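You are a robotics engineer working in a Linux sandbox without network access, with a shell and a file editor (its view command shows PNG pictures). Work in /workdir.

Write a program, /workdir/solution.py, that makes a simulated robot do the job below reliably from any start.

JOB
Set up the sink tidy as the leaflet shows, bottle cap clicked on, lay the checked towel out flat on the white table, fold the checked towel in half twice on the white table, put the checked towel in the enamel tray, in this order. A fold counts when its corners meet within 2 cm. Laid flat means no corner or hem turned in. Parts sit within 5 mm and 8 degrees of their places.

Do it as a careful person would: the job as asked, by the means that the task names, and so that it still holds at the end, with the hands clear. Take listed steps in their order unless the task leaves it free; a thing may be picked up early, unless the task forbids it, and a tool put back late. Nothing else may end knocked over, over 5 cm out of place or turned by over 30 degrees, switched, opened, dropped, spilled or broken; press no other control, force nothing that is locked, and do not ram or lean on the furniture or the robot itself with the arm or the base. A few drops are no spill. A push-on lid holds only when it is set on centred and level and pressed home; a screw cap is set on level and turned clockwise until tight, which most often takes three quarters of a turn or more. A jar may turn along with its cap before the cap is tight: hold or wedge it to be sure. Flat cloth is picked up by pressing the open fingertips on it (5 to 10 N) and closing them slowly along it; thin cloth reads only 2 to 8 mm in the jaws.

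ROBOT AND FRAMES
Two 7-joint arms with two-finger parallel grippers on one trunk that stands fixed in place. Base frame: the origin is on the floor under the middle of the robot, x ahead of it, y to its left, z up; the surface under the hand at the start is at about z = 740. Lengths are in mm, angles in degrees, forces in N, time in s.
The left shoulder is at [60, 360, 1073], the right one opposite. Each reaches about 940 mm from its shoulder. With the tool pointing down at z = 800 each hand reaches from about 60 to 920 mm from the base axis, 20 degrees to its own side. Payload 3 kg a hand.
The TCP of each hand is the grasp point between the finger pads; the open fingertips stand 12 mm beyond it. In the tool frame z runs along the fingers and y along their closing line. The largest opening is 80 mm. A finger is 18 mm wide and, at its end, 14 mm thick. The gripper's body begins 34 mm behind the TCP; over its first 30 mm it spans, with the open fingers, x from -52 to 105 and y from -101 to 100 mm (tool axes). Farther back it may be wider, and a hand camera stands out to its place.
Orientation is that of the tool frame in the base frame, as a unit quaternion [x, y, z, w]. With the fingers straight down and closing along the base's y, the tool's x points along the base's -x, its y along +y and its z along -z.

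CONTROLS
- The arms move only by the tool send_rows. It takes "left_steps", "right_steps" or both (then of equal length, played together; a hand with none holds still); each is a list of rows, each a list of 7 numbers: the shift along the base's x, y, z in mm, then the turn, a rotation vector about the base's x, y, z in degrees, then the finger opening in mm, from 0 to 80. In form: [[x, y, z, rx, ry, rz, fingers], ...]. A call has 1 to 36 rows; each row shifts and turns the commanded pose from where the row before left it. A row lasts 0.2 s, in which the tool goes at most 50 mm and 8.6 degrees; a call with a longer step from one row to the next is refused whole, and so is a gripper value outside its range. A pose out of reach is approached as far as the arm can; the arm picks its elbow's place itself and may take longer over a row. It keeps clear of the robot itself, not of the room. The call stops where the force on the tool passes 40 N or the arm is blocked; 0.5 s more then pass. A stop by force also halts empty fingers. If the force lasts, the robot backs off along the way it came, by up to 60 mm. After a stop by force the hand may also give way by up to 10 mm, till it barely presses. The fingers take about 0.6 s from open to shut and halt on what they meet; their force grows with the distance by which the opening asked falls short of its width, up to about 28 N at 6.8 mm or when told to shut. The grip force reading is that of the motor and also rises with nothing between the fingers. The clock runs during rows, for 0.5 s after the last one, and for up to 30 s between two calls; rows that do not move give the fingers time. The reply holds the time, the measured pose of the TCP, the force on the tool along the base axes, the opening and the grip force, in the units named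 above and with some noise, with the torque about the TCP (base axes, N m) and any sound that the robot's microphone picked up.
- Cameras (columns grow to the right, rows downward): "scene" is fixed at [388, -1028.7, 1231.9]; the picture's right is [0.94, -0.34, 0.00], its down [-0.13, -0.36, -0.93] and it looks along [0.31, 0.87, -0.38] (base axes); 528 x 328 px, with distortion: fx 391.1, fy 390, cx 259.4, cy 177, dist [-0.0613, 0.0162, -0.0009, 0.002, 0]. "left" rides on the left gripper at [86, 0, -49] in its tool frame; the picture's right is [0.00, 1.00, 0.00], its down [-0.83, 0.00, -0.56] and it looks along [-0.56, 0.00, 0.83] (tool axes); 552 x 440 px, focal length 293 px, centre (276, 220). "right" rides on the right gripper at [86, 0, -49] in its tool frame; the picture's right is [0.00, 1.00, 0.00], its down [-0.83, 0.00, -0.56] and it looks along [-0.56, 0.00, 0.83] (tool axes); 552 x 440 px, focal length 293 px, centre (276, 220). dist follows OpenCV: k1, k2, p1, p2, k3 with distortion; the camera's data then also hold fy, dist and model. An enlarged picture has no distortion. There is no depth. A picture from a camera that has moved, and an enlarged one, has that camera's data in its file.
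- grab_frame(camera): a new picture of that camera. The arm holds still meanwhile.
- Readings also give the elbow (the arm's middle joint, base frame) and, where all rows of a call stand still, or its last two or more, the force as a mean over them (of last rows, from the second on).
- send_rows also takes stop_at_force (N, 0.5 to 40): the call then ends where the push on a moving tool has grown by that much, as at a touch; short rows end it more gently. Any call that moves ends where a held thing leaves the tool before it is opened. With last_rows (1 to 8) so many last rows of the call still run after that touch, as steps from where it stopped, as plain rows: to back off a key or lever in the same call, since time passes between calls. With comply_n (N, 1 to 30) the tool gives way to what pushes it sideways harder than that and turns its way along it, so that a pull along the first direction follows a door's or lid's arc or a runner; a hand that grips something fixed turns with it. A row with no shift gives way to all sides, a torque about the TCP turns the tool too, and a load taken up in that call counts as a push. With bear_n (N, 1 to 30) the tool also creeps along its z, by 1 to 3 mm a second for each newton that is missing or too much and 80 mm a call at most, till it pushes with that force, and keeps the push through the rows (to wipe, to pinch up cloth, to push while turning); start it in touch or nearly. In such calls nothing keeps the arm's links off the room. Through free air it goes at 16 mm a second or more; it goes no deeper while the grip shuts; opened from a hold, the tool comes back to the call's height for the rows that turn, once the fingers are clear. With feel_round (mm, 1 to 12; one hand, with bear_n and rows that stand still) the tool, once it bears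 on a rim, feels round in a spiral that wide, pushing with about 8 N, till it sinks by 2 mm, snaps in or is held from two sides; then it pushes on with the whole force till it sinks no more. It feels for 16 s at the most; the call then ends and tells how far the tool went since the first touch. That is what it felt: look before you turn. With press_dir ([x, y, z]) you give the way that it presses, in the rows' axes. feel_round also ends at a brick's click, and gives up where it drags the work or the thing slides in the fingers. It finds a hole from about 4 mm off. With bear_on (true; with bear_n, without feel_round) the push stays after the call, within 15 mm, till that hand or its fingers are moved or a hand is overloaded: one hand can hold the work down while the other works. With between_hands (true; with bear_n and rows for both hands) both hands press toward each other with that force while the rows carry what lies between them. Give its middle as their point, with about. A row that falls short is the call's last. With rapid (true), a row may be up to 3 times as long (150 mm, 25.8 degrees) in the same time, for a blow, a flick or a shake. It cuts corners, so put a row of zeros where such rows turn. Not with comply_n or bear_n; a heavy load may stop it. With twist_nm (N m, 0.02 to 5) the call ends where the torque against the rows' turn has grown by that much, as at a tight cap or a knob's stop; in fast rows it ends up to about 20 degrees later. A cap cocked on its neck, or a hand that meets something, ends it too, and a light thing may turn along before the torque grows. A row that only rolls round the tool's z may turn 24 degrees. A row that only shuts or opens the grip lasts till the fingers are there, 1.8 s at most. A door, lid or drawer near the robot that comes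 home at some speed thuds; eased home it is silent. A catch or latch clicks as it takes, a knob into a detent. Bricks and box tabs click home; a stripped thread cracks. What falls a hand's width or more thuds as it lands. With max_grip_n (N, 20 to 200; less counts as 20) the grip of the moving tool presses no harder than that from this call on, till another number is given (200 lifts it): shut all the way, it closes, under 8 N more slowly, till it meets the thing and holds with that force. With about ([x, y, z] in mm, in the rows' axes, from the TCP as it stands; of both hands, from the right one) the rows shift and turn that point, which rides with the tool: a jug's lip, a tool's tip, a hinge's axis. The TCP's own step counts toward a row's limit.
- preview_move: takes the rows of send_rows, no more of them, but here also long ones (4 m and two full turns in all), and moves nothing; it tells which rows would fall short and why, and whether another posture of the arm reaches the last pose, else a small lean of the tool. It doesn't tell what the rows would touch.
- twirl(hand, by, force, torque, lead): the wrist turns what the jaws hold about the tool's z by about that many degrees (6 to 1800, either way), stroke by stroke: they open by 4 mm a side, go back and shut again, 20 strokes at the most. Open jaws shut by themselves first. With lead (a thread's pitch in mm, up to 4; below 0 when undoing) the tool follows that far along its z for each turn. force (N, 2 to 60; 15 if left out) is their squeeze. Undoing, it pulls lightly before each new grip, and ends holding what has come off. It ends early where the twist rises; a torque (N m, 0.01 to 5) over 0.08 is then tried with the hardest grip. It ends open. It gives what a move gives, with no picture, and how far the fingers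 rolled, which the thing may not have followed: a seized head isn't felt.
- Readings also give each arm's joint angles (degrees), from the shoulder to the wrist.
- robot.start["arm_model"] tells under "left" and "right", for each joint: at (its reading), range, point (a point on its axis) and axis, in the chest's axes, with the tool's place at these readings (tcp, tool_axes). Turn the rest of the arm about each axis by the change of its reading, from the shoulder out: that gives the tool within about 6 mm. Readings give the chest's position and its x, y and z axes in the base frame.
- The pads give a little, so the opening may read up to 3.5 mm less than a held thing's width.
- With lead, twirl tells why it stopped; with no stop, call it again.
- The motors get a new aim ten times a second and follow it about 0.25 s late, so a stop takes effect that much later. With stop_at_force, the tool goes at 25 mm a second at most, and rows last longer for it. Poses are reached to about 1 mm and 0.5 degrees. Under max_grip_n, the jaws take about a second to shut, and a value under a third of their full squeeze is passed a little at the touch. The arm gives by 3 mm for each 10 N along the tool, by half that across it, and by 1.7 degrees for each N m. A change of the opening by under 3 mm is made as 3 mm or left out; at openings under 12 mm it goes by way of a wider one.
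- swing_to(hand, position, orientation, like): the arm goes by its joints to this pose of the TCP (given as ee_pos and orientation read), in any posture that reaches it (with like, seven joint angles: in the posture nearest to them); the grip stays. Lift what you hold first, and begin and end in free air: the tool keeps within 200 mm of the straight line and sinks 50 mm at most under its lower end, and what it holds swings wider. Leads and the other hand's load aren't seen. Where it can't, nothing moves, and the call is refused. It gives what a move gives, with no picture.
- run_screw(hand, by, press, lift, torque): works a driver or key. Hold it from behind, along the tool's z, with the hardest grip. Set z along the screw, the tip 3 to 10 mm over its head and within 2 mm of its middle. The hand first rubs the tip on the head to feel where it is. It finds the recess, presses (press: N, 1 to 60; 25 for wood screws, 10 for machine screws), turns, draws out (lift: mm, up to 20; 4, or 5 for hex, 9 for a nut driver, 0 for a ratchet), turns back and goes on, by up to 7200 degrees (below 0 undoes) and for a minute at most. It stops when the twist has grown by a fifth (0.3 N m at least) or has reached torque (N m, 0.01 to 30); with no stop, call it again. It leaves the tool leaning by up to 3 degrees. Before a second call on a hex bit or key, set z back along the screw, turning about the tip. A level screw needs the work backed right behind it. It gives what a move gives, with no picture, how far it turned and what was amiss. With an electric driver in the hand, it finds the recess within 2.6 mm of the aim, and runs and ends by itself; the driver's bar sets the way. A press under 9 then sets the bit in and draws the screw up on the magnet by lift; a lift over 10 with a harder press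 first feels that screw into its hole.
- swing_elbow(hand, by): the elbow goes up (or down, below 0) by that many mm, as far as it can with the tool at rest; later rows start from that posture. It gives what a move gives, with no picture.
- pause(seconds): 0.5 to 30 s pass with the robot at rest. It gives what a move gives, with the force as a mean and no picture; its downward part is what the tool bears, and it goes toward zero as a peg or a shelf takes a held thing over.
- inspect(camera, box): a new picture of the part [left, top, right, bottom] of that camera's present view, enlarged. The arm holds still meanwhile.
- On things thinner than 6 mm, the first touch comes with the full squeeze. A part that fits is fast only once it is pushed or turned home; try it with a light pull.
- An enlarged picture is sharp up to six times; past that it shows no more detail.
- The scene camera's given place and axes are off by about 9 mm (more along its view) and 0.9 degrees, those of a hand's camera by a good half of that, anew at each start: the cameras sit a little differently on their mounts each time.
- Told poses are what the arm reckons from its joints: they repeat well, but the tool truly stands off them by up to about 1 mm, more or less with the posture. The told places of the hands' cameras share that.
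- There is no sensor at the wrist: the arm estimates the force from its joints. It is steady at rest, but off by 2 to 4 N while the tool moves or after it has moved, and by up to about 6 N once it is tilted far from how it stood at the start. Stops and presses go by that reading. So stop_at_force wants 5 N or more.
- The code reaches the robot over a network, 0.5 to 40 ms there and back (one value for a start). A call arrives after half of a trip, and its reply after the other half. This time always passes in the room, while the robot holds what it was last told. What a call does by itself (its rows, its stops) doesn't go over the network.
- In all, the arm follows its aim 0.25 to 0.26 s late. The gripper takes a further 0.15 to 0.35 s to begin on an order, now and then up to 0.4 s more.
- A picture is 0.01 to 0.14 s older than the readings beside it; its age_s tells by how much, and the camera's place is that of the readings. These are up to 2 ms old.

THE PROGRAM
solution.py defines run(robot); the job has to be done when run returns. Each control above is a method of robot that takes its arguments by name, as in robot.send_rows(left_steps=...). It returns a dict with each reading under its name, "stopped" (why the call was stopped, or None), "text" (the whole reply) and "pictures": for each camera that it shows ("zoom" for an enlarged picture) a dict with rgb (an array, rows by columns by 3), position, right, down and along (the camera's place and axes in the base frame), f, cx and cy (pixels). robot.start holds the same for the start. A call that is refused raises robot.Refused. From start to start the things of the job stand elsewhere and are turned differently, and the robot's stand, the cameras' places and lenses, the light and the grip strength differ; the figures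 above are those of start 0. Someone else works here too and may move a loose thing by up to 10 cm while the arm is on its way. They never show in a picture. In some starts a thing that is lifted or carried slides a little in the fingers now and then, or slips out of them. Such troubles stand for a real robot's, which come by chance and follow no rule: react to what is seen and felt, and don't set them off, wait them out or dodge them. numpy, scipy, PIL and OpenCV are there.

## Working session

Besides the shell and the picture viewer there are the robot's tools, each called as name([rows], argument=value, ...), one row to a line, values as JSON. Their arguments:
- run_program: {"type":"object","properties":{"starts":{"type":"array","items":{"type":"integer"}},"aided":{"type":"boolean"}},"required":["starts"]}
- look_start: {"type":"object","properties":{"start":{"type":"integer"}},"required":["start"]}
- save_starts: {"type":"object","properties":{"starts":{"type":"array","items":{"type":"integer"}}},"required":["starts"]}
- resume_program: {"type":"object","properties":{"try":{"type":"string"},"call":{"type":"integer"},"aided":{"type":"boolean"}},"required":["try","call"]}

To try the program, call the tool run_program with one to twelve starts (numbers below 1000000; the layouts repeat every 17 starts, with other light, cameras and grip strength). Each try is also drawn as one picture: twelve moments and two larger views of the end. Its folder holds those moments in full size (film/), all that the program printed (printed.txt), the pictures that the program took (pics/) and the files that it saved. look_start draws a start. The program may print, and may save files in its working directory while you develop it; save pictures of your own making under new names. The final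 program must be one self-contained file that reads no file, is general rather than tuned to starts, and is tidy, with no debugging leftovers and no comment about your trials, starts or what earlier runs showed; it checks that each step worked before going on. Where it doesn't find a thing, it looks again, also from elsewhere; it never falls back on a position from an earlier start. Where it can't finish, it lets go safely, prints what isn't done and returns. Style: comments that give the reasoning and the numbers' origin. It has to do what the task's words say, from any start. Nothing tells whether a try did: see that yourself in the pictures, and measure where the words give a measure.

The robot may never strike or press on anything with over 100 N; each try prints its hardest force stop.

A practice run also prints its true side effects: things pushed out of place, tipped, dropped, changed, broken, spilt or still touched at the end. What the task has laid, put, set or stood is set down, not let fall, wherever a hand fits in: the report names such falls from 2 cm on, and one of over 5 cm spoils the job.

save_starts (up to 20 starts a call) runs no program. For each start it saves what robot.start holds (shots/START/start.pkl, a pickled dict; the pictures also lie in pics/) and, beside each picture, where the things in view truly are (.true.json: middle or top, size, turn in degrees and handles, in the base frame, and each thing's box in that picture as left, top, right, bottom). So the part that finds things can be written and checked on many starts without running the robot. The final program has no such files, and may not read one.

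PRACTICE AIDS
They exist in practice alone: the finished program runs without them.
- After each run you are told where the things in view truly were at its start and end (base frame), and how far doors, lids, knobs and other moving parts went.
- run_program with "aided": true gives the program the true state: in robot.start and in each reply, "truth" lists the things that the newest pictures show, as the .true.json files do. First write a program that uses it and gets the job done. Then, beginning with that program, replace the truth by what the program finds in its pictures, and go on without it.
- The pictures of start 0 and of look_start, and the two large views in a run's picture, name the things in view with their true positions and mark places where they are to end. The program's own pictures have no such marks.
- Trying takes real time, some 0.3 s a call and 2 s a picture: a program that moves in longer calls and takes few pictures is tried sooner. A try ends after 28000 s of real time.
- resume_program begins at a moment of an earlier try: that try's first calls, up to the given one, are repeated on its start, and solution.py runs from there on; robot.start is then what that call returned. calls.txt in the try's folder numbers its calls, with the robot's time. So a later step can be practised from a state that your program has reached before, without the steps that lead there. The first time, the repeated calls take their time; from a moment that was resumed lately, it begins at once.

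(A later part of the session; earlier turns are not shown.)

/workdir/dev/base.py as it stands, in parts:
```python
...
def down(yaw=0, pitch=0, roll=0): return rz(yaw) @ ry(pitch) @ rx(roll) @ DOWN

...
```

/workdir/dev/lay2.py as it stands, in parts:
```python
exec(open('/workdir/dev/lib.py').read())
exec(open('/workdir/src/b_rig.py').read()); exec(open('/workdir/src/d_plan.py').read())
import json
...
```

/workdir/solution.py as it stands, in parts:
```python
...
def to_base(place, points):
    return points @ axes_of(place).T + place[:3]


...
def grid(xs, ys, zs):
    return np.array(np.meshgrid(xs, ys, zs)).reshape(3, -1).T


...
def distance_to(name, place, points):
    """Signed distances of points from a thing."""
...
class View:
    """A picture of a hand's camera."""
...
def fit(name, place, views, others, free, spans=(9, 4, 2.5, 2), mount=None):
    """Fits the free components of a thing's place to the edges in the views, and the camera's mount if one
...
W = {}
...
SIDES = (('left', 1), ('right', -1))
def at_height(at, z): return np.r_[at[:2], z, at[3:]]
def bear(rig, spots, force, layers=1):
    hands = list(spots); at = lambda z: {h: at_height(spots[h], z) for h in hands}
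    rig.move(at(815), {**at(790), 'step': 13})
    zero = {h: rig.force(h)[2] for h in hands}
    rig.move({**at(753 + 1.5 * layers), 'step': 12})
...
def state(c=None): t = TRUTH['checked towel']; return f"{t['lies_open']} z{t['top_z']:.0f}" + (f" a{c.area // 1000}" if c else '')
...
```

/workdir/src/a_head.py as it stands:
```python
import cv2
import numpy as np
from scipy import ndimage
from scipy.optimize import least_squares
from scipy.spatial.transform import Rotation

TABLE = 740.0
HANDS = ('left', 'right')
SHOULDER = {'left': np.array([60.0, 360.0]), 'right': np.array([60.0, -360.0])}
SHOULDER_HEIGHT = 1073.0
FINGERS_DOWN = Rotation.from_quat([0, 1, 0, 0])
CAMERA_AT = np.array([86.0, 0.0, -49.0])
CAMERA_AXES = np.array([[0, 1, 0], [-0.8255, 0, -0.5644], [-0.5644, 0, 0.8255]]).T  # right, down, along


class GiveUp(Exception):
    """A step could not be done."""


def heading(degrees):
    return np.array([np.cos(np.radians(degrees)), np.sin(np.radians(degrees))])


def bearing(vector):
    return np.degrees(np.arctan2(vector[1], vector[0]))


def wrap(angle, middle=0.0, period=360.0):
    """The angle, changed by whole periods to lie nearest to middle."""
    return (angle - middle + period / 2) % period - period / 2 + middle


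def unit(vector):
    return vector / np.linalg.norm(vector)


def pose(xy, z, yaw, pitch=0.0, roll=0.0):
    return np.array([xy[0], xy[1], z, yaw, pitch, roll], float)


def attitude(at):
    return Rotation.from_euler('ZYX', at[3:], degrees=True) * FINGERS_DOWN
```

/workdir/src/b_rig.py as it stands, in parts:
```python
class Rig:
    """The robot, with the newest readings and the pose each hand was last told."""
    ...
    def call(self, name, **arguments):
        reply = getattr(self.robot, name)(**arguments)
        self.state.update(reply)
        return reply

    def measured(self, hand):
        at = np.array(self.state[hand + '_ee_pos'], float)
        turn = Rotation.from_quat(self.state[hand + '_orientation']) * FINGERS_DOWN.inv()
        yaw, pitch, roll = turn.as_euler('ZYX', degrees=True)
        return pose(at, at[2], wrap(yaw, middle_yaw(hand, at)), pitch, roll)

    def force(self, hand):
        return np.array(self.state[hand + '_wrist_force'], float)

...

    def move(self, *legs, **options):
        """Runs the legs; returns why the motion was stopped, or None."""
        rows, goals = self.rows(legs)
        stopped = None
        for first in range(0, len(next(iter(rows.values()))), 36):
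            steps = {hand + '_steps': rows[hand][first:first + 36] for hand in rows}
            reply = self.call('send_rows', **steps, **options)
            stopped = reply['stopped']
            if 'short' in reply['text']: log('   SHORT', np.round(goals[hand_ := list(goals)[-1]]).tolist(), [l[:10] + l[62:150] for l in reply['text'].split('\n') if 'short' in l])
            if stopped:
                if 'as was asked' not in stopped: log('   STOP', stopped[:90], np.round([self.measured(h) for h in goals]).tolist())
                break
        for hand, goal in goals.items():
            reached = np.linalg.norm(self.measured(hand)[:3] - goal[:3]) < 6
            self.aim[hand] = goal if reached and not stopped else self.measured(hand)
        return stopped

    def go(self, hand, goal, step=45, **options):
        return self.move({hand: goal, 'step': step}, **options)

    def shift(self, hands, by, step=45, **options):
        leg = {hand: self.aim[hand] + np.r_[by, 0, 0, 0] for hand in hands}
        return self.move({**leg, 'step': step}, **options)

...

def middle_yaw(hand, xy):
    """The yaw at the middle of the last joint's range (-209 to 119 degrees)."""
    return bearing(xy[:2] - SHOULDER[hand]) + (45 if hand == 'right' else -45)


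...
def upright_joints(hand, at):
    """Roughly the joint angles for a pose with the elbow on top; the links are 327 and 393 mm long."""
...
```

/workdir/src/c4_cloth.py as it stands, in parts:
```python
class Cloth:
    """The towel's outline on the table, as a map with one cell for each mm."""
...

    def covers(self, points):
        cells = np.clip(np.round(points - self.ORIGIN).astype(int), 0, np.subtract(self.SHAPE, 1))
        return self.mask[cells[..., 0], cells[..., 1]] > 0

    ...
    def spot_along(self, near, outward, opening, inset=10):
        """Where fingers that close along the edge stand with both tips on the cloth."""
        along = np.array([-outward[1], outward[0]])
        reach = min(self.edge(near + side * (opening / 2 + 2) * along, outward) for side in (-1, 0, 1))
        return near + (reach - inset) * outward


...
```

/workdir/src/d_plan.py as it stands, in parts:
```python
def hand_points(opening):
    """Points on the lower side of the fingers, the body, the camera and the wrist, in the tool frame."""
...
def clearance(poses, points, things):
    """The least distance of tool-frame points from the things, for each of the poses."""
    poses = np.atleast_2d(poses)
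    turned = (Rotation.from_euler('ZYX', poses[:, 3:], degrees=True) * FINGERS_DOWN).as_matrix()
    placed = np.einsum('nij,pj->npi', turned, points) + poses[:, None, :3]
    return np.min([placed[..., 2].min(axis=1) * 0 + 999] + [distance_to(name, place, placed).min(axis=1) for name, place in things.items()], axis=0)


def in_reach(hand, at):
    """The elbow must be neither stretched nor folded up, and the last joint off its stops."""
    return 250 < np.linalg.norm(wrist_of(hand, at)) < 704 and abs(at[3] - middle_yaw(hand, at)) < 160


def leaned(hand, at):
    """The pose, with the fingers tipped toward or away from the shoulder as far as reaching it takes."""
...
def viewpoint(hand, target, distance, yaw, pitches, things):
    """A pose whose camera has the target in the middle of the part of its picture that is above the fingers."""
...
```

View /workdir/tmp/a.png

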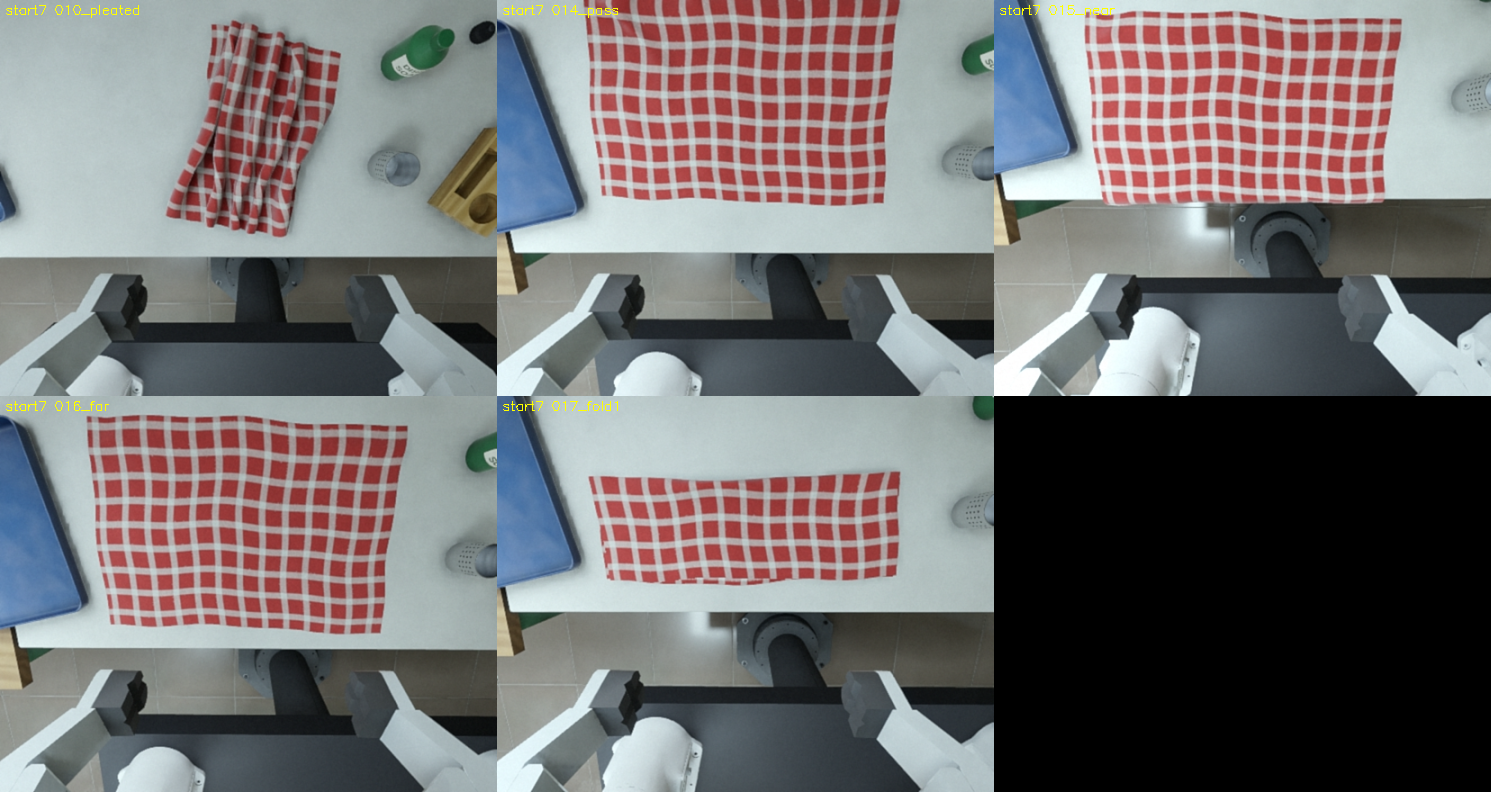

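```bash
cd /workdir; cp -r src tmp/src_old; python3 - <<'EOF'
import re
p='src/b_rig.py'; s=open(p).read()
old=s[s.index("    def move(self"):s.index("    def go(self")]
new='''    def move(self, *legs, **options):
        """Runs the legs; returns why the motion ended early, or None."""
        rows, goals = self.rows(legs)
        stopped = None
        for first in range(0, len(next(iter(rows.values()))), 36):
            steps = {hand + '_steps': rows[hand][first:first + 36] for hand in rows}
            reply = self.call('send_rows', **steps, **options)
            stopped = reply['stopped'] or ('short' if 'short by' in reply['text'] else None)
            if stopped == 'short': log('   SHORT', np.round(list(goals.values())).tolist(), [l[:10] + l[62:150] for l in reply['text'].split('\\n') if 'short' in l])  #D
            elif stopped and 'as was asked' not in stopped: log('   STOP', stopped[:90], np.round([self.measured(h) for h in goals]).tolist())  #D
            if stopped:
                break
        misses = {hand: np.linalg.norm(self.measured(hand)[:3] - goal[:3]) for hand, goal in goals.items()}
        if stopped == 'short' and max(misses.values()) < 10:
            stopped = None
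        for hand, goal in goals.items():
            self.aim[hand] = goal if misses[hand] < 6 and not stopped else self.measured(hand)
        return stopped

'''
s=s.replace(old,new)
old=s[s.index("    def shift(self"):s.index("def middle_yaw")]
new='''    def shifted(self, hands, by, step=45):
        return {**{hand: self.aim[hand] + np.r_[by, 0, 0, 0] for hand in hands}, 'step': step}

    def shift(self, hands, by, step=45, **options):
        return self.move(self.shifted(hands, by, step), **options)

    def swing(self, hand, goal):
        """Goes by the joints, to the posture with the elbow on top; tells whether there was a way."""
        try:
            self.call('swing_to', hand=hand, position=goal[:3].tolist(), like=upright_joints(hand, goal).tolist(),
                      orientation=attitude(goal).as_quat().tolist())
        except self.robot.Refused:
            log('   swing refused', hand, np.round(goal).tolist())  #D
            return False
        self.aim[hand] = goal if np.linalg.norm(self.measured(hand)[:3] - goal[:3]) < 6 else self.measured(hand)
        return True

    def unwind(self, hand):
        """Long runs of rows let the elbow drift sideways, toward the joints' stops; this sets it upright."""
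        drift = np.array(self.state[hand + '_joint angles']) - upright_joints(hand, self.aim[hand])
        if np.abs(drift[[0, 2]]).max() > 22:
            self.swing(hand, self.aim[hand])

    def jaws(self, hands, opening, **options):
        self.grip.update({hand: float(opening) for hand in hands})
        steps = {hand + '_steps': [[0.0] * 6 + [float(opening)]] for hand in hands}
        return self.call('send_rows', **steps, **options)['stopped']

    def jaws_one_sided(self, hand, opening, still, pace):
        """Works the jaws by pace mm a row while the hand follows, so that the finger on the side still stays where
        it is. The gripper answers about a row later than the arm, so one of them is given a row's start."""
        first = self.grip[hand]
        count = int(np.ceil(abs(opening - first) / pace))
        shares = np.clip(np.arange(count + 4) / count, 0, 1)
        later = np.r_[0, shares[:-1]]
        moves, widths = (shares, later) if opening < first else (later, shares)
        way = (first - opening) / 2 * still
        steps = [[*map(float, share * way), 0.0, 0.0, 0.0, 0.0, float(first + width * (opening - first))]
                 for share, width in zip(np.diff(moves), widths[1:])]
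        self.call('send_rows', **{hand + '_steps': steps}, max_grip_n=200)
        self.aim[hand] = self.aim[hand] + np.r_[way, 0, 0, 0, 0]
        self.grip[hand] = float(opening)


'''
s=s.replace(old,new)
open(p,'w').write(s)
p='src/a_head.py'; s=open(p).read()
s=s.replace('''def attitude(at):''','''def at_height(at, z):
    return np.r_[at[:2], z, at[3:]]


def attitude(at):''')
open(p,'w').write(s)
p='src/d_plan.py'; s=open(p).read()
s=s.replace("np.min([placed[..., 2].min(axis=1) * 0 + 999] + [distance_to(name, place, placed).min(axis=1) for name, place in things.items()], axis=0)","np.min([distance_to(name, place, placed).min(axis=1) for name, place in things.items()]\n                  + [np.full(len(poses), np.inf)], axis=0)")
s=s.replace("< 704","< 698")
open(p,'w').write(s)
p='src/c4_cloth.py'; s=open(p).read()
s=s.replace('''    def covers(self''','''    def side_from(self, corner, roughly):
        """The direction of the side that runs from a corner roughly that way."""
        away = self.outline - corner
        ring = away[np.abs(np.linalg.norm(away, axis=1) - 65) < 2]
        return unit(ring[np.argmax(ring @ roughly)]) if len(ring) else roughly

    def covers(self''')
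open(p,'w').write(s)
EOF
cat > src/e_room.py <<'EOF'
class Room:
    """What is known of the table and the things on it, and ways that keep clear of them."""

    def __init__(self, robot):
        self.rig = Rig(robot)
        self.mount = {hand: np.zeros(6) for hand in HANDS}
        self.things = {}
        self.front = None  # x of the table's front edge
        self.park = {'left': pose((440, 620), 1020, -45), 'right': pose((480, -380), 1060, 45)}

    def others(self, *names):
        return {name: place for name, place in self.things.items() if name not in names}

    def look(self, hand, tag=''):
        picture = self.rig.call('grab_frame', camera=hand)['pictures'][hand]
        keep(self.rig, picture, tag)  #D
        return View(picture, self.rig.width(hand), self.mount[hand])

    def way(self, hand, goal, held=None, load=None):
        """The corners of the lowest way to the goal that clears the things: up, across and down."""
        start = self.rig.aim[hand]
        points = hand_points(max(self.rig.grip[hand], 40))
        points, margin = (points, 20) if held is None else (np.vstack([points, load]), 6)
        for level in np.arange(max(min(start[2], goal[2]), 830), 1200, 15):
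            ends = [at if at[2] >= level else leaned(hand, at_height(at, level)) for at in (start, goal)]
            if clearance(np.linspace(*ends, 14)[1:-1], points, self.others(held)).min() > margin:
                break
        return [*ends, goal]

    def travel(self, goals):
        """Takes empty hands to their goals. Where the arms hinder each other or the joints wind up, each goes alone."""
        rig = self.rig
        ways = {hand: self.way(hand, goal) for hand, goal in goals.items()}
        if rig.move(*[{hand: ways[hand][k] for hand in goals} for k in range(3)]):
            for hand, goal in [*goals.items()] * 2:
                rig.unwind(hand)
                if np.abs(rig.aim[hand] - goal).max() > 3 and rig.move(*[{hand: at} for at in self.way(hand, goal)]):
                    if min(rig.aim[hand][2], goal[2]) > 1000:  # a swing may sag by 50 mm
                        rig.swing(hand, goal)
        for hand in goals:
            if rig.aim[hand][2] > 850:
                rig.unwind(hand)
        return all(np.abs(rig.aim[hand] - goal).max() < 12 for hand, goal in goals.items())
EOF
cat > src/g_towel.py <<'EOF'
SIDES = (('left', 1), ('right', -1))
TOWEL_DEPTH, TOWEL_WIDTH = 354, 515


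class Slip(GiveUp):
    """The cloth was not caught, or left the fingers."""


def pair(middle, z, half, turn, step):
    """A leg that puts the hands on either side of a point, with their cameras outward."""
    out = half * heading(turn)
    return {'left': leaned('left', pose(middle + out, z, turn - 180)),
            'right': leaned('right', pose(middle - out, z, turn)), 'step': step}


def stacked(layers):
    """The height of the TCP at which the fingertips first touch so many layers of the cloth."""
    return TABLE + 12 + 2.5 * layers


class Towel:
    """The work on the towel. It is spread with its long sides along the table's front edge, about a line y."""

    def __init__(self, room):
        self.room, self.rig = room, room.rig
        self.near = room.front + 25
        self.hem = max(room.front + 40, 380)  # after the first fold; nearer than 380 the arms meet
        self.line = self.clear_line()
        room.park['left'][1] = max(620, self.line + 420)
        self.cloth = None

    def clear_line(self):
        """The rightmost line at which the hands, at the towel's right end, stay clear of the tidy and the leaflet."""
        for line in range(80, 400, 10):
            poses = [pose((x, line - 245), 762, 90) for x in np.arange(self.near + 30, self.near + 345, 25)]
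            poses += [pose((self.hem + 84, line - 255), 762, 90, -15), pose((self.hem + 84, line - 215), 770, 0)]
            if clearance(poses, hand_points(60), self.room.others('tray')).min() > 20:
                break
        return line

    def overview(self, middle, tag='', layers=1, distance=470):
        """Looks at the towel from above, and again from where it is best seen if a part was out of the picture."""
        self.rig.grip.update(left=80.0, right=80.0)
        for _ in range(3):
            target = np.r_[max(middle[0], 490), middle[1], TABLE]
            goal = viewpoint('right', target, distance, 180, (22, 14, 30, 6, -4, -14), {})
            if goal is not None:
                self.room.travel({'left': self.room.park['left'], 'right': goal})
            self.cloth = Cloth(self.room.look('right', tag), 2 * layers)
            report(self, tag)  #D
            if self.cloth.area and self.cloth.whole:
                return self.cloth
            middle = self.cloth.middle if self.cloth.area else middle
            distance += 30
        if not self.cloth.area:
            raise GiveUp('the towel is not to be seen')
        return self.cloth

    def hover(self, spots, opening):
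        self.rig.grip.update({hand: float(opening) for hand in spots})
        goals = {hand: leaned(hand, at_height(at, 880)) for hand, at in spots.items()}
        if not self.room.travel({**self.room.park, **goals}):
            log('   HOVER missed')  #D

    def bear(self, spots, force, layers=1):
        """Lowers the fingertips onto the cloth and presses. The force is read at rest, against its reading just
        above; the arm and pads give about 1 mm for each 3.8 N."""
        rig = self.rig
        above = lambda z, step: {**{hand: at_height(at, z) for hand, at in spots.items()}, 'step': step}
        rig.move(above(820, 45), above(795, 13))
        zero = {hand: rig.force(hand)[2] for hand in spots}
        rig.move(above(stacked(layers) + 12, 12), above(stacked(layers), 6))
        pressing = set(spots)
        for _ in range(10):
            lack = {hand: force - (rig.force(hand)[2] - zero[hand]) for hand in pressing}
            pressing = {hand for hand in pressing if lack[hand] > 0.12 * force}
            if not pressing:
                break
            rig.move({hand: rig.aim[hand] - np.r_[0, 0, np.clip(lack[hand] / 3.8 + 0.1, 0.7, 2.5), 0, 0, 0]
                      for hand in pressing})
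        log('   bear', _, [round(float(rig.force(h)[2] - zero[h]), 1) for h in spots], [round(float(rig.aim[h][2]), 1) for h in spots])  #D

    def rise(self, hands, first=(0, 0, 0)):
        rig = self.rig
        rig.move(rig.shifted(hands, first, 8), rig.shifted(hands, np.add(first, (0, 0, 30)), 15),
                 rig.shifted(hands, np.add(first, (0, 0, 130))))

    def holds(self, hands):
        return all(self.rig.width(hand) > 0.9 for hand in hands)

    def carry(self, *legs, **options):
        if self.rig.move(*legs, **options) or not self.holds([hand for hand in HANDS if hand in legs[0]]):
            raise Slip('the towel left the fingers')

    def pinch(self, spots, opening, force):
        """Both hands pinch up an edge. One that comes up empty tries again a little farther in."""
        rig = self.rig
        self.hover(spots, opening)
        for _ in range(3):
            self.bear(spots, force)
            rig.jaws(HANDS, 0, max_grip_n=20)
            rig.shift(HANDS, (0, 0, 20), 10, max_grip_n=200)
            log('   held', [rig.width(h) for h in HANDS])  #D
            if self.holds(HANDS):
                return
            for hand in HANDS:
                if not self.holds([hand]):
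                    spots[hand][:2] += 7 * unit(self.cloth.middle - spots[hand][:2])
            rig.move({**{hand: at_height(rig.aim[hand], stacked(2)) for hand in HANDS}, 'step': 9})
            rig.jaws(HANDS, opening)
            rig.shift(HANDS, (0, 0, 60))
        raise Slip('the towel could not be pinched up')

    def drag(self, strokes, force=4.5):
        """Shut fingertips press on the cloth and slide it; strokes gives each hand's start, way and best yaw."""
        starts, ends = {}, {}
        for hand, (start, way, yaw) in strokes.items():
            def merit(turn):
                poses = np.array([leaned(hand, pose(xy, stacked(0), yaw + turn)) for xy in (start, start + way)])
                clear = clearance(poses, hand_points(0), self.room.things).min()
                return min(clear, 15) - abs(turn) / 30 - 99 * sum(not in_reach(hand, at) for at in poses)

            yaw += max(range(-90, 91, 15), key=merit)
            poses = [leaned(hand, pose(xy, stacked(0), yaw)) for xy in (start, start + way)]
            lean = max(poses, key=lambda at: np.abs(at[4:]).sum())  # a lean that changed would change the push
            starts[hand], ends[hand] = (np.r_[at[:4], lean[4:]] for at in poses)
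        self.hover(starts, 0)
        self.bear(starts, force)
        self.rig.move({**{hand: at_height(ends[hand], self.rig.aim[hand][2]) for hand in starts}, 'step': 12})
        self.rise(list(starts))

    def corner_spots(self):
        """Pinches on the short sides, 26 mm from the far corners, that close along those sides."""
        spots = {}
        for hand, side in SIDES:
            corner = self.cloth.corner(1, side)
            along = self.cloth.side_from(corner, -self.cloth.ahead)
            yaw = wrap(bearing(along) + side * 90, -side * 90)
            spots[hand] = pose(self.cloth.spot_along(corner + 26 * along, -heading(yaw), 40), stacked(0), yaw)
        return spots

    def draw_near(self):
        """Pulls the towel along its pleats until upright fingers reach its far corners, clear of the things."""
        cloth, spots = self.cloth, self.corner_spots()

        def fits(way):
            moved = {hand: at - np.r_[way * cloth.ahead, 0, 0, 0, 0] for hand, at in spots.items()}
            return (all(in_reach(hand, at + np.r_[6, np.zeros(5)]) for hand, at in moved.items())
                    and clearance(list(moved.values()), hand_points(40), self.room.things).min() > 12)

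        way = next((way for way in range(0, 200, 10) if fits(way)), 200)
        if not way:
            return
        way += 10
        hem = (cloth.corner(-1, 1) + cloth.corner(-1, -1)) / 2
        spot = hem + max(60, self.room.front + 25 + way - hem[0]) * cloth.ahead
        at = lambda xy, z, step: {'right': leaned('right', pose(xy, z, cloth.turn)), 'step': step}
        self.hover({'right': at(spot, 760, 0)['right']}, 70)
        self.rig.move(at(spot, 810, 45), at(spot, 761, 13))
        self.rig.jaws(['right'], 0, max_grip_n=20)
        self.rig.move(at(spot - way * cloth.ahead, 766, 15))
        self.rig.jaws(['right'], 60, max_grip_n=200)
        self.rise(['right'])
        self.overview(cloth.middle - way * cloth.ahead, 'nearer')

    def draw_out(self):
        """Pulls the far left corner sideways out of the pleats, so that a pinch there takes one layer only."""
        cloth = self.cloth
        corner = cloth.corner(1, 1)
        if np.linalg.norm(corner - cloth.corner(1, -1)) < 300:
            way = 120 * heading(max(cloth.turn, 0) + 98)
            self.drag({'left': (corner - 12 * cloth.ahead - 6 * cloth.left, way, cloth.turn - 90)}, 5)
            self.overview(cloth.middle + way / 2, 'drawn')

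    def spread(self):
        """Lifts the towel by its far corners, pulls it taut, and draws it up over the table's front edge."""
        rig = self.rig
        spots = self.corner_spots()
        self.pinch(spots, 40, 7)
        half = max(170, np.linalg.norm(spots['left'][:2] - spots['right'][:2]) / 2 - 10)
        both = lambda x, z, step: pair(np.array([x, self.line]), z, half, 90, step)
        self.carry(rig.shifted(HANDS, (-20, 0, 50), 20), both(560, 1120, 30))
        half = max(210, half - 10)
        self.carry(both(560, 1120, 12), stop_at_force=10)
        pulls = []
        while half < 255 and not (pulls and pulls[-1] > min(pulls) + 3):
            half += 6
            self.carry(both(560, 1120, 6))
            pulls.append((rig.force('right')[1] - rig.force('left')[1]) / 2)
        log('   stretch', half, np.round(pulls, 1).tolist())  #D
        half -= 5
        edge, end = self.room.front - 15, self.near + TOWEL_DEPTH - 21
        self.carry(both(edge, 1110, 25), both(edge, 1030, 20), both(end - 100, 825, 22), both(end - 30, 785, 12),
                   both(end, 771, 8))
        rig.jaws(HANDS, 70, max_grip_n=20)
        self.rise(HANDS)
        self.overview((self.near + 215, self.line), 'spread')

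    def smooth(self):
        """Slides the towel toward the robot until its near hem hangs over the edge, and back. What is turned under
        clings to the table and rolls out behind."""
        cloth = self.cloth
        way = min(cloth.corner(-1, side)[0] for _, side in SIDES) - self.room.front + 60
        self.drag({hand: (cloth.spot_along(cloth.corner(-1, side) + 85 * cloth.ahead, side * cloth.left, 20, 16),
                          -way * cloth.ahead + 5 * side * cloth.left, -side * 90) for hand, side in SIDES})
        cloth = self.overview(cloth.middle - [way, 0], 'hung')
        far = self.near + TOWEL_DEPTH
        self.drag({hand: (cloth.corner(1, side) - 13 * cloth.ahead - 14 * side * cloth.left,
                          np.array([far - cloth.corner(1, side)[0], 8 * side]), 0) for hand, side in SIDES})
        self.overview((self.near + TOWEL_DEPTH / 2, cloth.middle[1]), 'smooth')

    def lies_flat(self):
        """A corner or hem that stays turned in shortens a side by 30 mm or more; a wrinkle hides whole checks."""
        cloth = self.cloth
        corners = np.array([cloth.corner(*signs) for signs in ((-1, -1), (1, -1), (1, 1), (-1, 1))])
        sides = np.linalg.norm(corners - np.roll(corners, -1, axis=0), axis=1)
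        log('   flat?', sides.round().tolist(), len(cloth.squares), cloth.area)  #D
        return (np.abs(sides - [TOWEL_DEPTH, TOWEL_WIDTH] * 2).max() < 16 and len(cloth.squares) >= 90
                and cloth.area > 0.95 * TOWEL_DEPTH * TOWEL_WIDTH)

    def lay_flat(self):
        for _ in range(2):
            self.draw_near()
            self.draw_out()
            self.spread()
            for _ in range(2):
                self.smooth()
                if self.lies_flat():
                    return
        raise GiveUp('the towel does not lie flat')

    def fold_first(self):
        """Lifted by the middles of its short sides, the towel hangs in two equal halves. It is wiped over the table's
        front edge, which presses them together, and laid down with the fold on the far side."""
        cloth, rig = self.cloth, self.rig
        ends = {hand: (cloth.corner(1, side) + cloth.corner(-1, side)) / 2 for hand, side in SIDES}
        across = unit(ends['left'] - ends['right'])
        ends = {hand: cloth.spot_along(ends[hand], side * across, 50) for hand, side in SIDES}
        middle, turn = (ends['left'] + ends['right']) / 2, bearing(across)
        half = np.linalg.norm(ends['left'] - middle)
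        self.pinch({hand: pair(middle, stacked(0), half, turn, 0)[hand] for hand in HANDS}, 50, 9)
        both = lambda x, z, step: pair(np.array([x, self.line]), z, half, 90, step)
        front = self.room.front
        self.carry(pair(middle, 830, half, turn, 15), pair(middle, 950, half, turn, 20), both(front - 25, 950, 20))
        self.carry(both(front - 25, 880, 15), both(front + 80, 850, 15), both(self.hem + 115, 790, 15),
                   both(self.hem + 155, 768, 8), both(self.hem + 155, 763, 4))
        rig.jaws(HANDS, 24)
        self.rise(HANDS, (18, 0, 4))
        self.overview((self.hem + 90, self.line), 'fold1', 2)

    def strip(self):
        """Of the folded towel: the middle of its right end, the directions away and to the left, and its length."""
        cloth = self.cloth
        hems = [cloth.corner(-1, side) for side in (-1, 1)]
        left = unit(hems[1] - hems[0])
        ahead = np.array([left[1], -left[0]])
        ends = [hem + 84 * ahead for hem in hems]
        ends = [end + cloth.edge(end, side * left) * side * left for end, side in zip(ends, (-1, 1))]
        return ends[0], ahead, left, (ends[1] - ends[0]) @ left

    def fold_second(self):
        """The left hand carries the strip's left end over to the right one. The inner finger pins both layers
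        while the outer one gathers them, so the pinch lies a known 62 mm from the end; that much is left lying
        backward as a flap, which the right hand strokes open."""
        rig = self.rig
        start, ahead, left, length = self.strip()
        log('   strip', start, round(bearing(ahead), 1), length)  #D
        flap, opening = 62, V['wide']
        at = lambda s, z, step, aside=0: {'left': leaned('left', pose(start + s * left + aside * ahead, z, bearing(ahead))), 'step': step}
        spot = {'left': at(length - flap + opening / 2, stacked(0), 0)['left']}
        self.hover(spot, opening)
        self.bear(spot, 12, 2)
        rig.jaws_one_sided('left', 0, -left, 6)
        T(self, 'shut')  #D
        radius = (length - 2 * flap + V['more']) / 2
        self.carry(*[at(length - flap - radius * (1 - np.cos(k)), 752 + 19 * k / np.pi + 0.92 * radius * np.sin(k), 24, V['aside'] * k / np.pi)
                     for k in np.linspace(0, np.pi, 25)[1:]])
        T(self, 'placed')  #D
        rig.jaws_one_sided('left', 40, left, 10)
        rig.shift(['left'], (0, 0, 130), 30)
        T(self, 'opened')  #D
        pin = {'left': pose(start + 238 * left, stacked(0), bearing(left) - 180, -15)}
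        over = lambda s, z, step: {'right': pose(start + s * left, z, bearing(left), -15 * np.clip(s / 100, 0, 1)), 'step': step}
        self.hover({**pin, 'right': over(20, 0, 0)['right']}, 70)
        self.bear(pin, 6, 4)
        for _ in range(2):
            rig.move(over(100, 795, 30), over(100, V['low'], 12), over(5, V['low'], 10), over(0, 800, 15))
            T(self, 'stroked', 'right')  #D
        self.rise(HANDS)
        self.overview(start + 128 * left, 'fold2', 4, 360)
        return start, ahead, left

    def slide_tray(self, *places):
        """The left hand takes the tray by the middle of a long rim and slides it through the places."""
        rig, tray = self.rig, self.room.things['tray']
        grip = lambda place, z, step: {'left': leaned('left', pose(place[:2] + 116 * heading(place[3]), z, place[3] + 90)), 'step': step}
        self.hover({'left': grip(tray, 767, 0)['left']}, 24)
        rig.move(grip(tray, 800, 45), grip(tray, 767, 17))
        rig.jaws(['left'], 0, max_grip_n=200)
        log('   rim', rig.width('left'))  #D
        rig.move(*[grip(place, 767, 22) for place in places])
        rig.jaws(['left'], 24)
        rig.shift(['left'], (0, 0, 130))
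        self.room.things['tray'] = places[-1].copy()
        tray_truth(self)  #D

    def make_room(self):
        tray = self.room.things['tray']
        right = to_base(tray, grid([-116, 116], [-158, 158], [0]))[:, 1].min()
        if right < self.line + 290:
            self.slide_tray(tray + np.r_[0, self.line + 295 - right, 0, 0, 0, 0])

    def load(self, start, ahead, left):
        """Lifted high, the layers would fan apart. So the tray is brought alongside, and the towel is taken by its
        last fold and drawn in low over the rim."""
        rig, cloth = self.rig, self.cloth
        length = 250 + cloth.edge(start + 250 * left, left)
        beside = lambda gap: np.r_[start + (length + gap + 158) * left, TABLE, bearing(ahead), 0, 0]
        self.slide_tray(beside(90), beside(V['gap']))
        tray = self.room.things['tray']
        at = lambda xy, z, step: {'left': leaned('left', pose(xy, z, bearing(ahead))), 'step': step}
        inner, opening = V['tube']
        hold = start + (length - inner) * left
        spot = {'left': at(hold + opening / 2 * left, stacked(0), 0)['left']}
        self.hover(spot, opening)
        self.bear(spot, 8, 4)
        rig.jaws_one_sided('left', 0, -left, 6)
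        T(self, 'tube')  #D
        end = tray[:2] + (length / 2 - inner + 8) * left
        self.carry(at(hold + 5 * left, 790, 10), at(hold + 25 * left, V['high'], 10), at(end - 60 * left, V['high'], 16),
                   at(end, 776, 10))
        T(self, 'dragged')  #D
        rig.jaws(['left'], 30)
        self.rise(['left'], (*(12 * left), 4))
        self.overview(tray[:2], 'loaded', 5, 380)
EOF
cat > src/z_dbg.py <<'EOF'
import pickle
NAMES = {'tidy': 'sink tidy', 'sponge': 'dish sponge', 'cup': 'brush cup', 'brush': 'pot brush', 'bottle': 'soap bottle', 'cap': 'bottle cap', 'tray': 'enamel tray', 'leaflet': 'sink tidy leaflet'}
def log(*a):
    with open('log.txt', 'a') as f: print(*a, file=f)
class Dbg:
    n = 0
TRUTH = {}; W = {}
def keep(rig, picture, name):
    Dbg.n += 1
    truth(rig)
    if name: pickle.dump({'pic': picture, 'truth': rig.state.get('truth'), 'state': {k: v for k, v in rig.state.items() if k not in ('pictures', 'arm_model')}}, open(f'{Dbg.n:03d}_{name}.pkl', 'wb'))
def snap(rig, cam, name=''):
    keep(rig, rig.call('grab_frame', camera=cam)['pictures'][cam], name)
def truth(rig):
    TRUTH.update({t['name']: t for t in rig.state.get('truth') or []})
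    for k, n in NAMES.items():
        if n in TRUTH:
            t = TRUTH[n]; p = np.array([*t['centre'][:2], t['foot_top_z'][0], t['yaw'], 0, 0], float)
            if k == 'leaflet': p[:2] -= 96 * heading(p[3] + 90)
            W[k] = p
    return TRUTH
def tw(rig, tag=''):
    t = truth(rig).get('checked towel')
    if not t: log(f"  [{rig.state['time_s']:.0f}] {tag}"); return None
    c = np.array(t['own_corners'])
    log(f"  [{rig.state['time_s']:.0f}] towel {tag}", c.round().astype(int).tolist(), t['top_z'], t['lies_open'], 'sides', sides(c), 'spread', spread4(c), 'w', rig.width('left'), rig.width('right'))
    return c
def sides(t): return [round(np.linalg.norm(t[i] - t[i - 1])) for i in (1, 2, 3, 0)]
def spread4(t): return round(max(np.linalg.norm(a - b) for a in t for b in t))
def T(self, tag, cam='left'):
    if TRUTH: snap(self.rig, cam, tag); tw(self.rig, tag)
def report(self, tag):
    t = tw(self.rig, tag); c = self.cloth
    if c.area: log('   cloth', c.area, len(c.squares), c.whole, c.size.round(), round(c.turn), [c.corner(*s).astype(int).tolist() for s in ((-1, -1), (1, -1), (1, 1), (-1, 1))])
    if t is None: return
    if tag == 'smooth': print('flat', sides(t), TRUTH['checked towel']['top_z'], end='; ')
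    if tag == 'fold1': print('F1', (t[1] - t[0])[:2].astype(int), (t[2] - t[3])[:2].astype(int), end='; ')
    if tag in ('fold2', 'loaded', 'end'): print(tag, spread4(t), (t - t[1])[[0, 2, 3], :2].astype(int).tolist(), end='; ')
def tray_truth(self):
    if TRUTH: snap(self.rig, 'left'); log('   tray', W['tray'].round().tolist(), self.room.things['tray'].round().tolist())
def say(rig, tag, hands=HANDS):
    log(f"[{rig.state['time_s']:.0f}] {tag}:", '; '.join(f"{h[0]} p={rig.measured(h)[:3].round(1).tolist()} F={rig.force(h).tolist()} w={rig.width(h)}" for h in hands))
EOF
cat > dev/mk.sh <<'EOF'
#!/bin/bash
cd /workdir; F=""; for a in "$@"; do F="$F dev/$a.py"; done; cat src/[a-y]*.py src/z_dbg.py $F > solution.py; python3 -m py_compile solution.py; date
EOF
cat > dev/u1.py <<'EOF'
TIDYX = [501, 646, 609, 547, 568, 578, 513, 502, 617, 607, 581, 556, 569, 422, 651, 461, 671]
V = dict(wide=50, more=-4, aside=0, low=763, gap=30, tube=(40, 60), high=812)
def orbit(room, hand, target, distance, count, tag, pitches=(0, 15, -12, 30, 42), spread=135):
    rig = room.rig
    c = [viewpoint(hand, target, distance, y, pitches, room.things) for y in middle_yaw(hand, target) + np.arange(-spread, spread + 1, 15)]
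    c = [p for p in c if p is not None]
    idx = np.unique(np.linspace(0, len(c) - 1, count).round().astype(int))
    if abs(c[-1][3] - rig.aim[hand][3]) < abs(c[0][3] - rig.aim[hand][3]): idx = idx[::-1]
    rig.grip[hand] = 80; views = []
    for i in idx: room.travel({hand: c[i]}); views.append(room.look(hand, tag))
    return views
def begin(robot):
    room = Room(robot); rig = room.rig; truth(rig); far = []
    for l, r in ((pose((560, 360), 1120, 0, 20), pose((520, -340), 1150, 0, 20)), (pose((660, 260), 1100, 0, 12), pose((680, -340), 1130, 0, 12))):
        rig.move({'left': l, 'right': r}); far.append(room.look('right', 'survey')); room.look('left', 'survey')
    room.things = {k: v.copy() for k, v in W.items()}; room.front = TRUTH['white table']['top'][0] - 365
    views = orbit(room, 'right', W['tidy'][:3] + [0, 0, 32], 240, 4, 'tidy_orbit')
    room.travel({'right': pose((600, -300), 1150, 150, 20)}); far.append(room.look('right', 'survey'))
    fit('tidy', W['tidy'], views + far, room.others('tidy'), (0, 1, 3), (16, 9, 4, 2.5, 2, 2), room.mount['right']); log('mount', room.mount['right'].round(2))
    return room, TIDYX.index(int(W['tidy'][0]))
def run(robot):
    room, s = begin(robot); k = ORDER.index(s)
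    V.update(low=(763, 760)[k % 2], high=(812, 800)[k // 2 % 2], wide=(50, 50, 56)[k % 3]); log(V)
    try:
        towel = Towel(room); home = room.things['tray'].copy(); log('line', towel.line, 'front', room.front)
        towel.make_room()
        towel.overview(np.array(TRUTH['checked towel']['corners']).mean(0)[:2], 'pleated')
        towel.lay_flat()
        towel.fold_first()
        strip = towel.fold_second()
        towel.load(*strip)
        towel.slide_tray(home)
        towel.overview(home[:2], 'end', 5, 380)
    except GiveUp as e: print('GAVE UP', e)
ORDER = [0, 1, 2, 3, 6, 8, 9, 10, 11, 13, 15, 16]
EOF
dev/mk.sh u1; cat > dev/sim0.py <<'EOF'
# offline: line and reach for all layouts with the parts seated
exec(open('/workdir/solution.py').read())
L=pickle.load(open('/workdir/tmp/layouts.pkl','rb'))
SEAT = {'sponge': (0, 36, 6), 'cup': (-39, -16, 6), 'brush': (-39, -16, 10), 'bottle': (39, -16, 6), 'cap': (39, -16, 106)}
for s in sorted(L):
    out=[]
    for seated in (1,0):
        r=Room.__new__(Room); r.rig=None; r.things=dict(L[s]['T']); r.front=L[s]['F']; r.park={'left':np.zeros(6)}
        t=r.things['tidy']
        if seated:
            for k,(x,y,z) in SEAT.items(): r.things[k]=np.r_[t[:2]+x*heading(t[3])+y*heading(t[3]+90),TABLE+z,t[3],0,0]
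        out.append(Towel(r).line)
    print(s,r.front,out)
EOF
python3 dev/sim0.py
```

```text
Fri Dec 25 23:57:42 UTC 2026
0 310.0 [250, 260]
1 410.0 [90, 290]
2 410.0 [310, 310]
3 410.0 [260, 260]
4 410.0 [90, 190]
5 310.0 [80, 290]
6 260.0 [110, 270]
7 360.0 [100, 210]
8 410.0 [310, 310]
9 310.0 [230, 220]
10 460.0 [200, 210]
11 360.0 [180, 190]
12 360.0 [80, 220]
13 260.0 [80, 290]
14 360.0 [80, 150]
15 360.0 [80, 230]
16 310.0 [110, 290]
```

```bash
cd /workdir; python3 - <<'EOF'
p='src/g_towel.py'; s=open(p).read()
s=s.replace("poses = [pose((x, line - 245), 762, 90) for x in np.arange(self.near + 30, self.near + 345, 25)]","poses = [leaned('right', pose((x, line - 245), 765, 90)) for x in self.near + np.linspace(30, 335, 13)]")
open(p,'w').write(s)
EOF
dev/mk.sh u1; python3 dev/sim0.py | tr '\n' ';'
```

```text
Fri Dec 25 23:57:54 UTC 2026
0 310.0 [250, 260];1 410.0 [90, 290];2 410.0 [270, 270];3 410.0 [260, 260];4 410.0 [90, 190];5 310.0 [80, 290];6 260.0 [110, 270];7 360.0 [100, 210];8 410.0 [310, 310];9 310.0 [240, 220];10 460.0 [200, 220];11 360.0 [180, 190];12 360.0 [80, 220];13 260.0 [80, 290];14 360.0 [80, 150];15 360.0 [80, 230];16 310.0 [110, 290];
```

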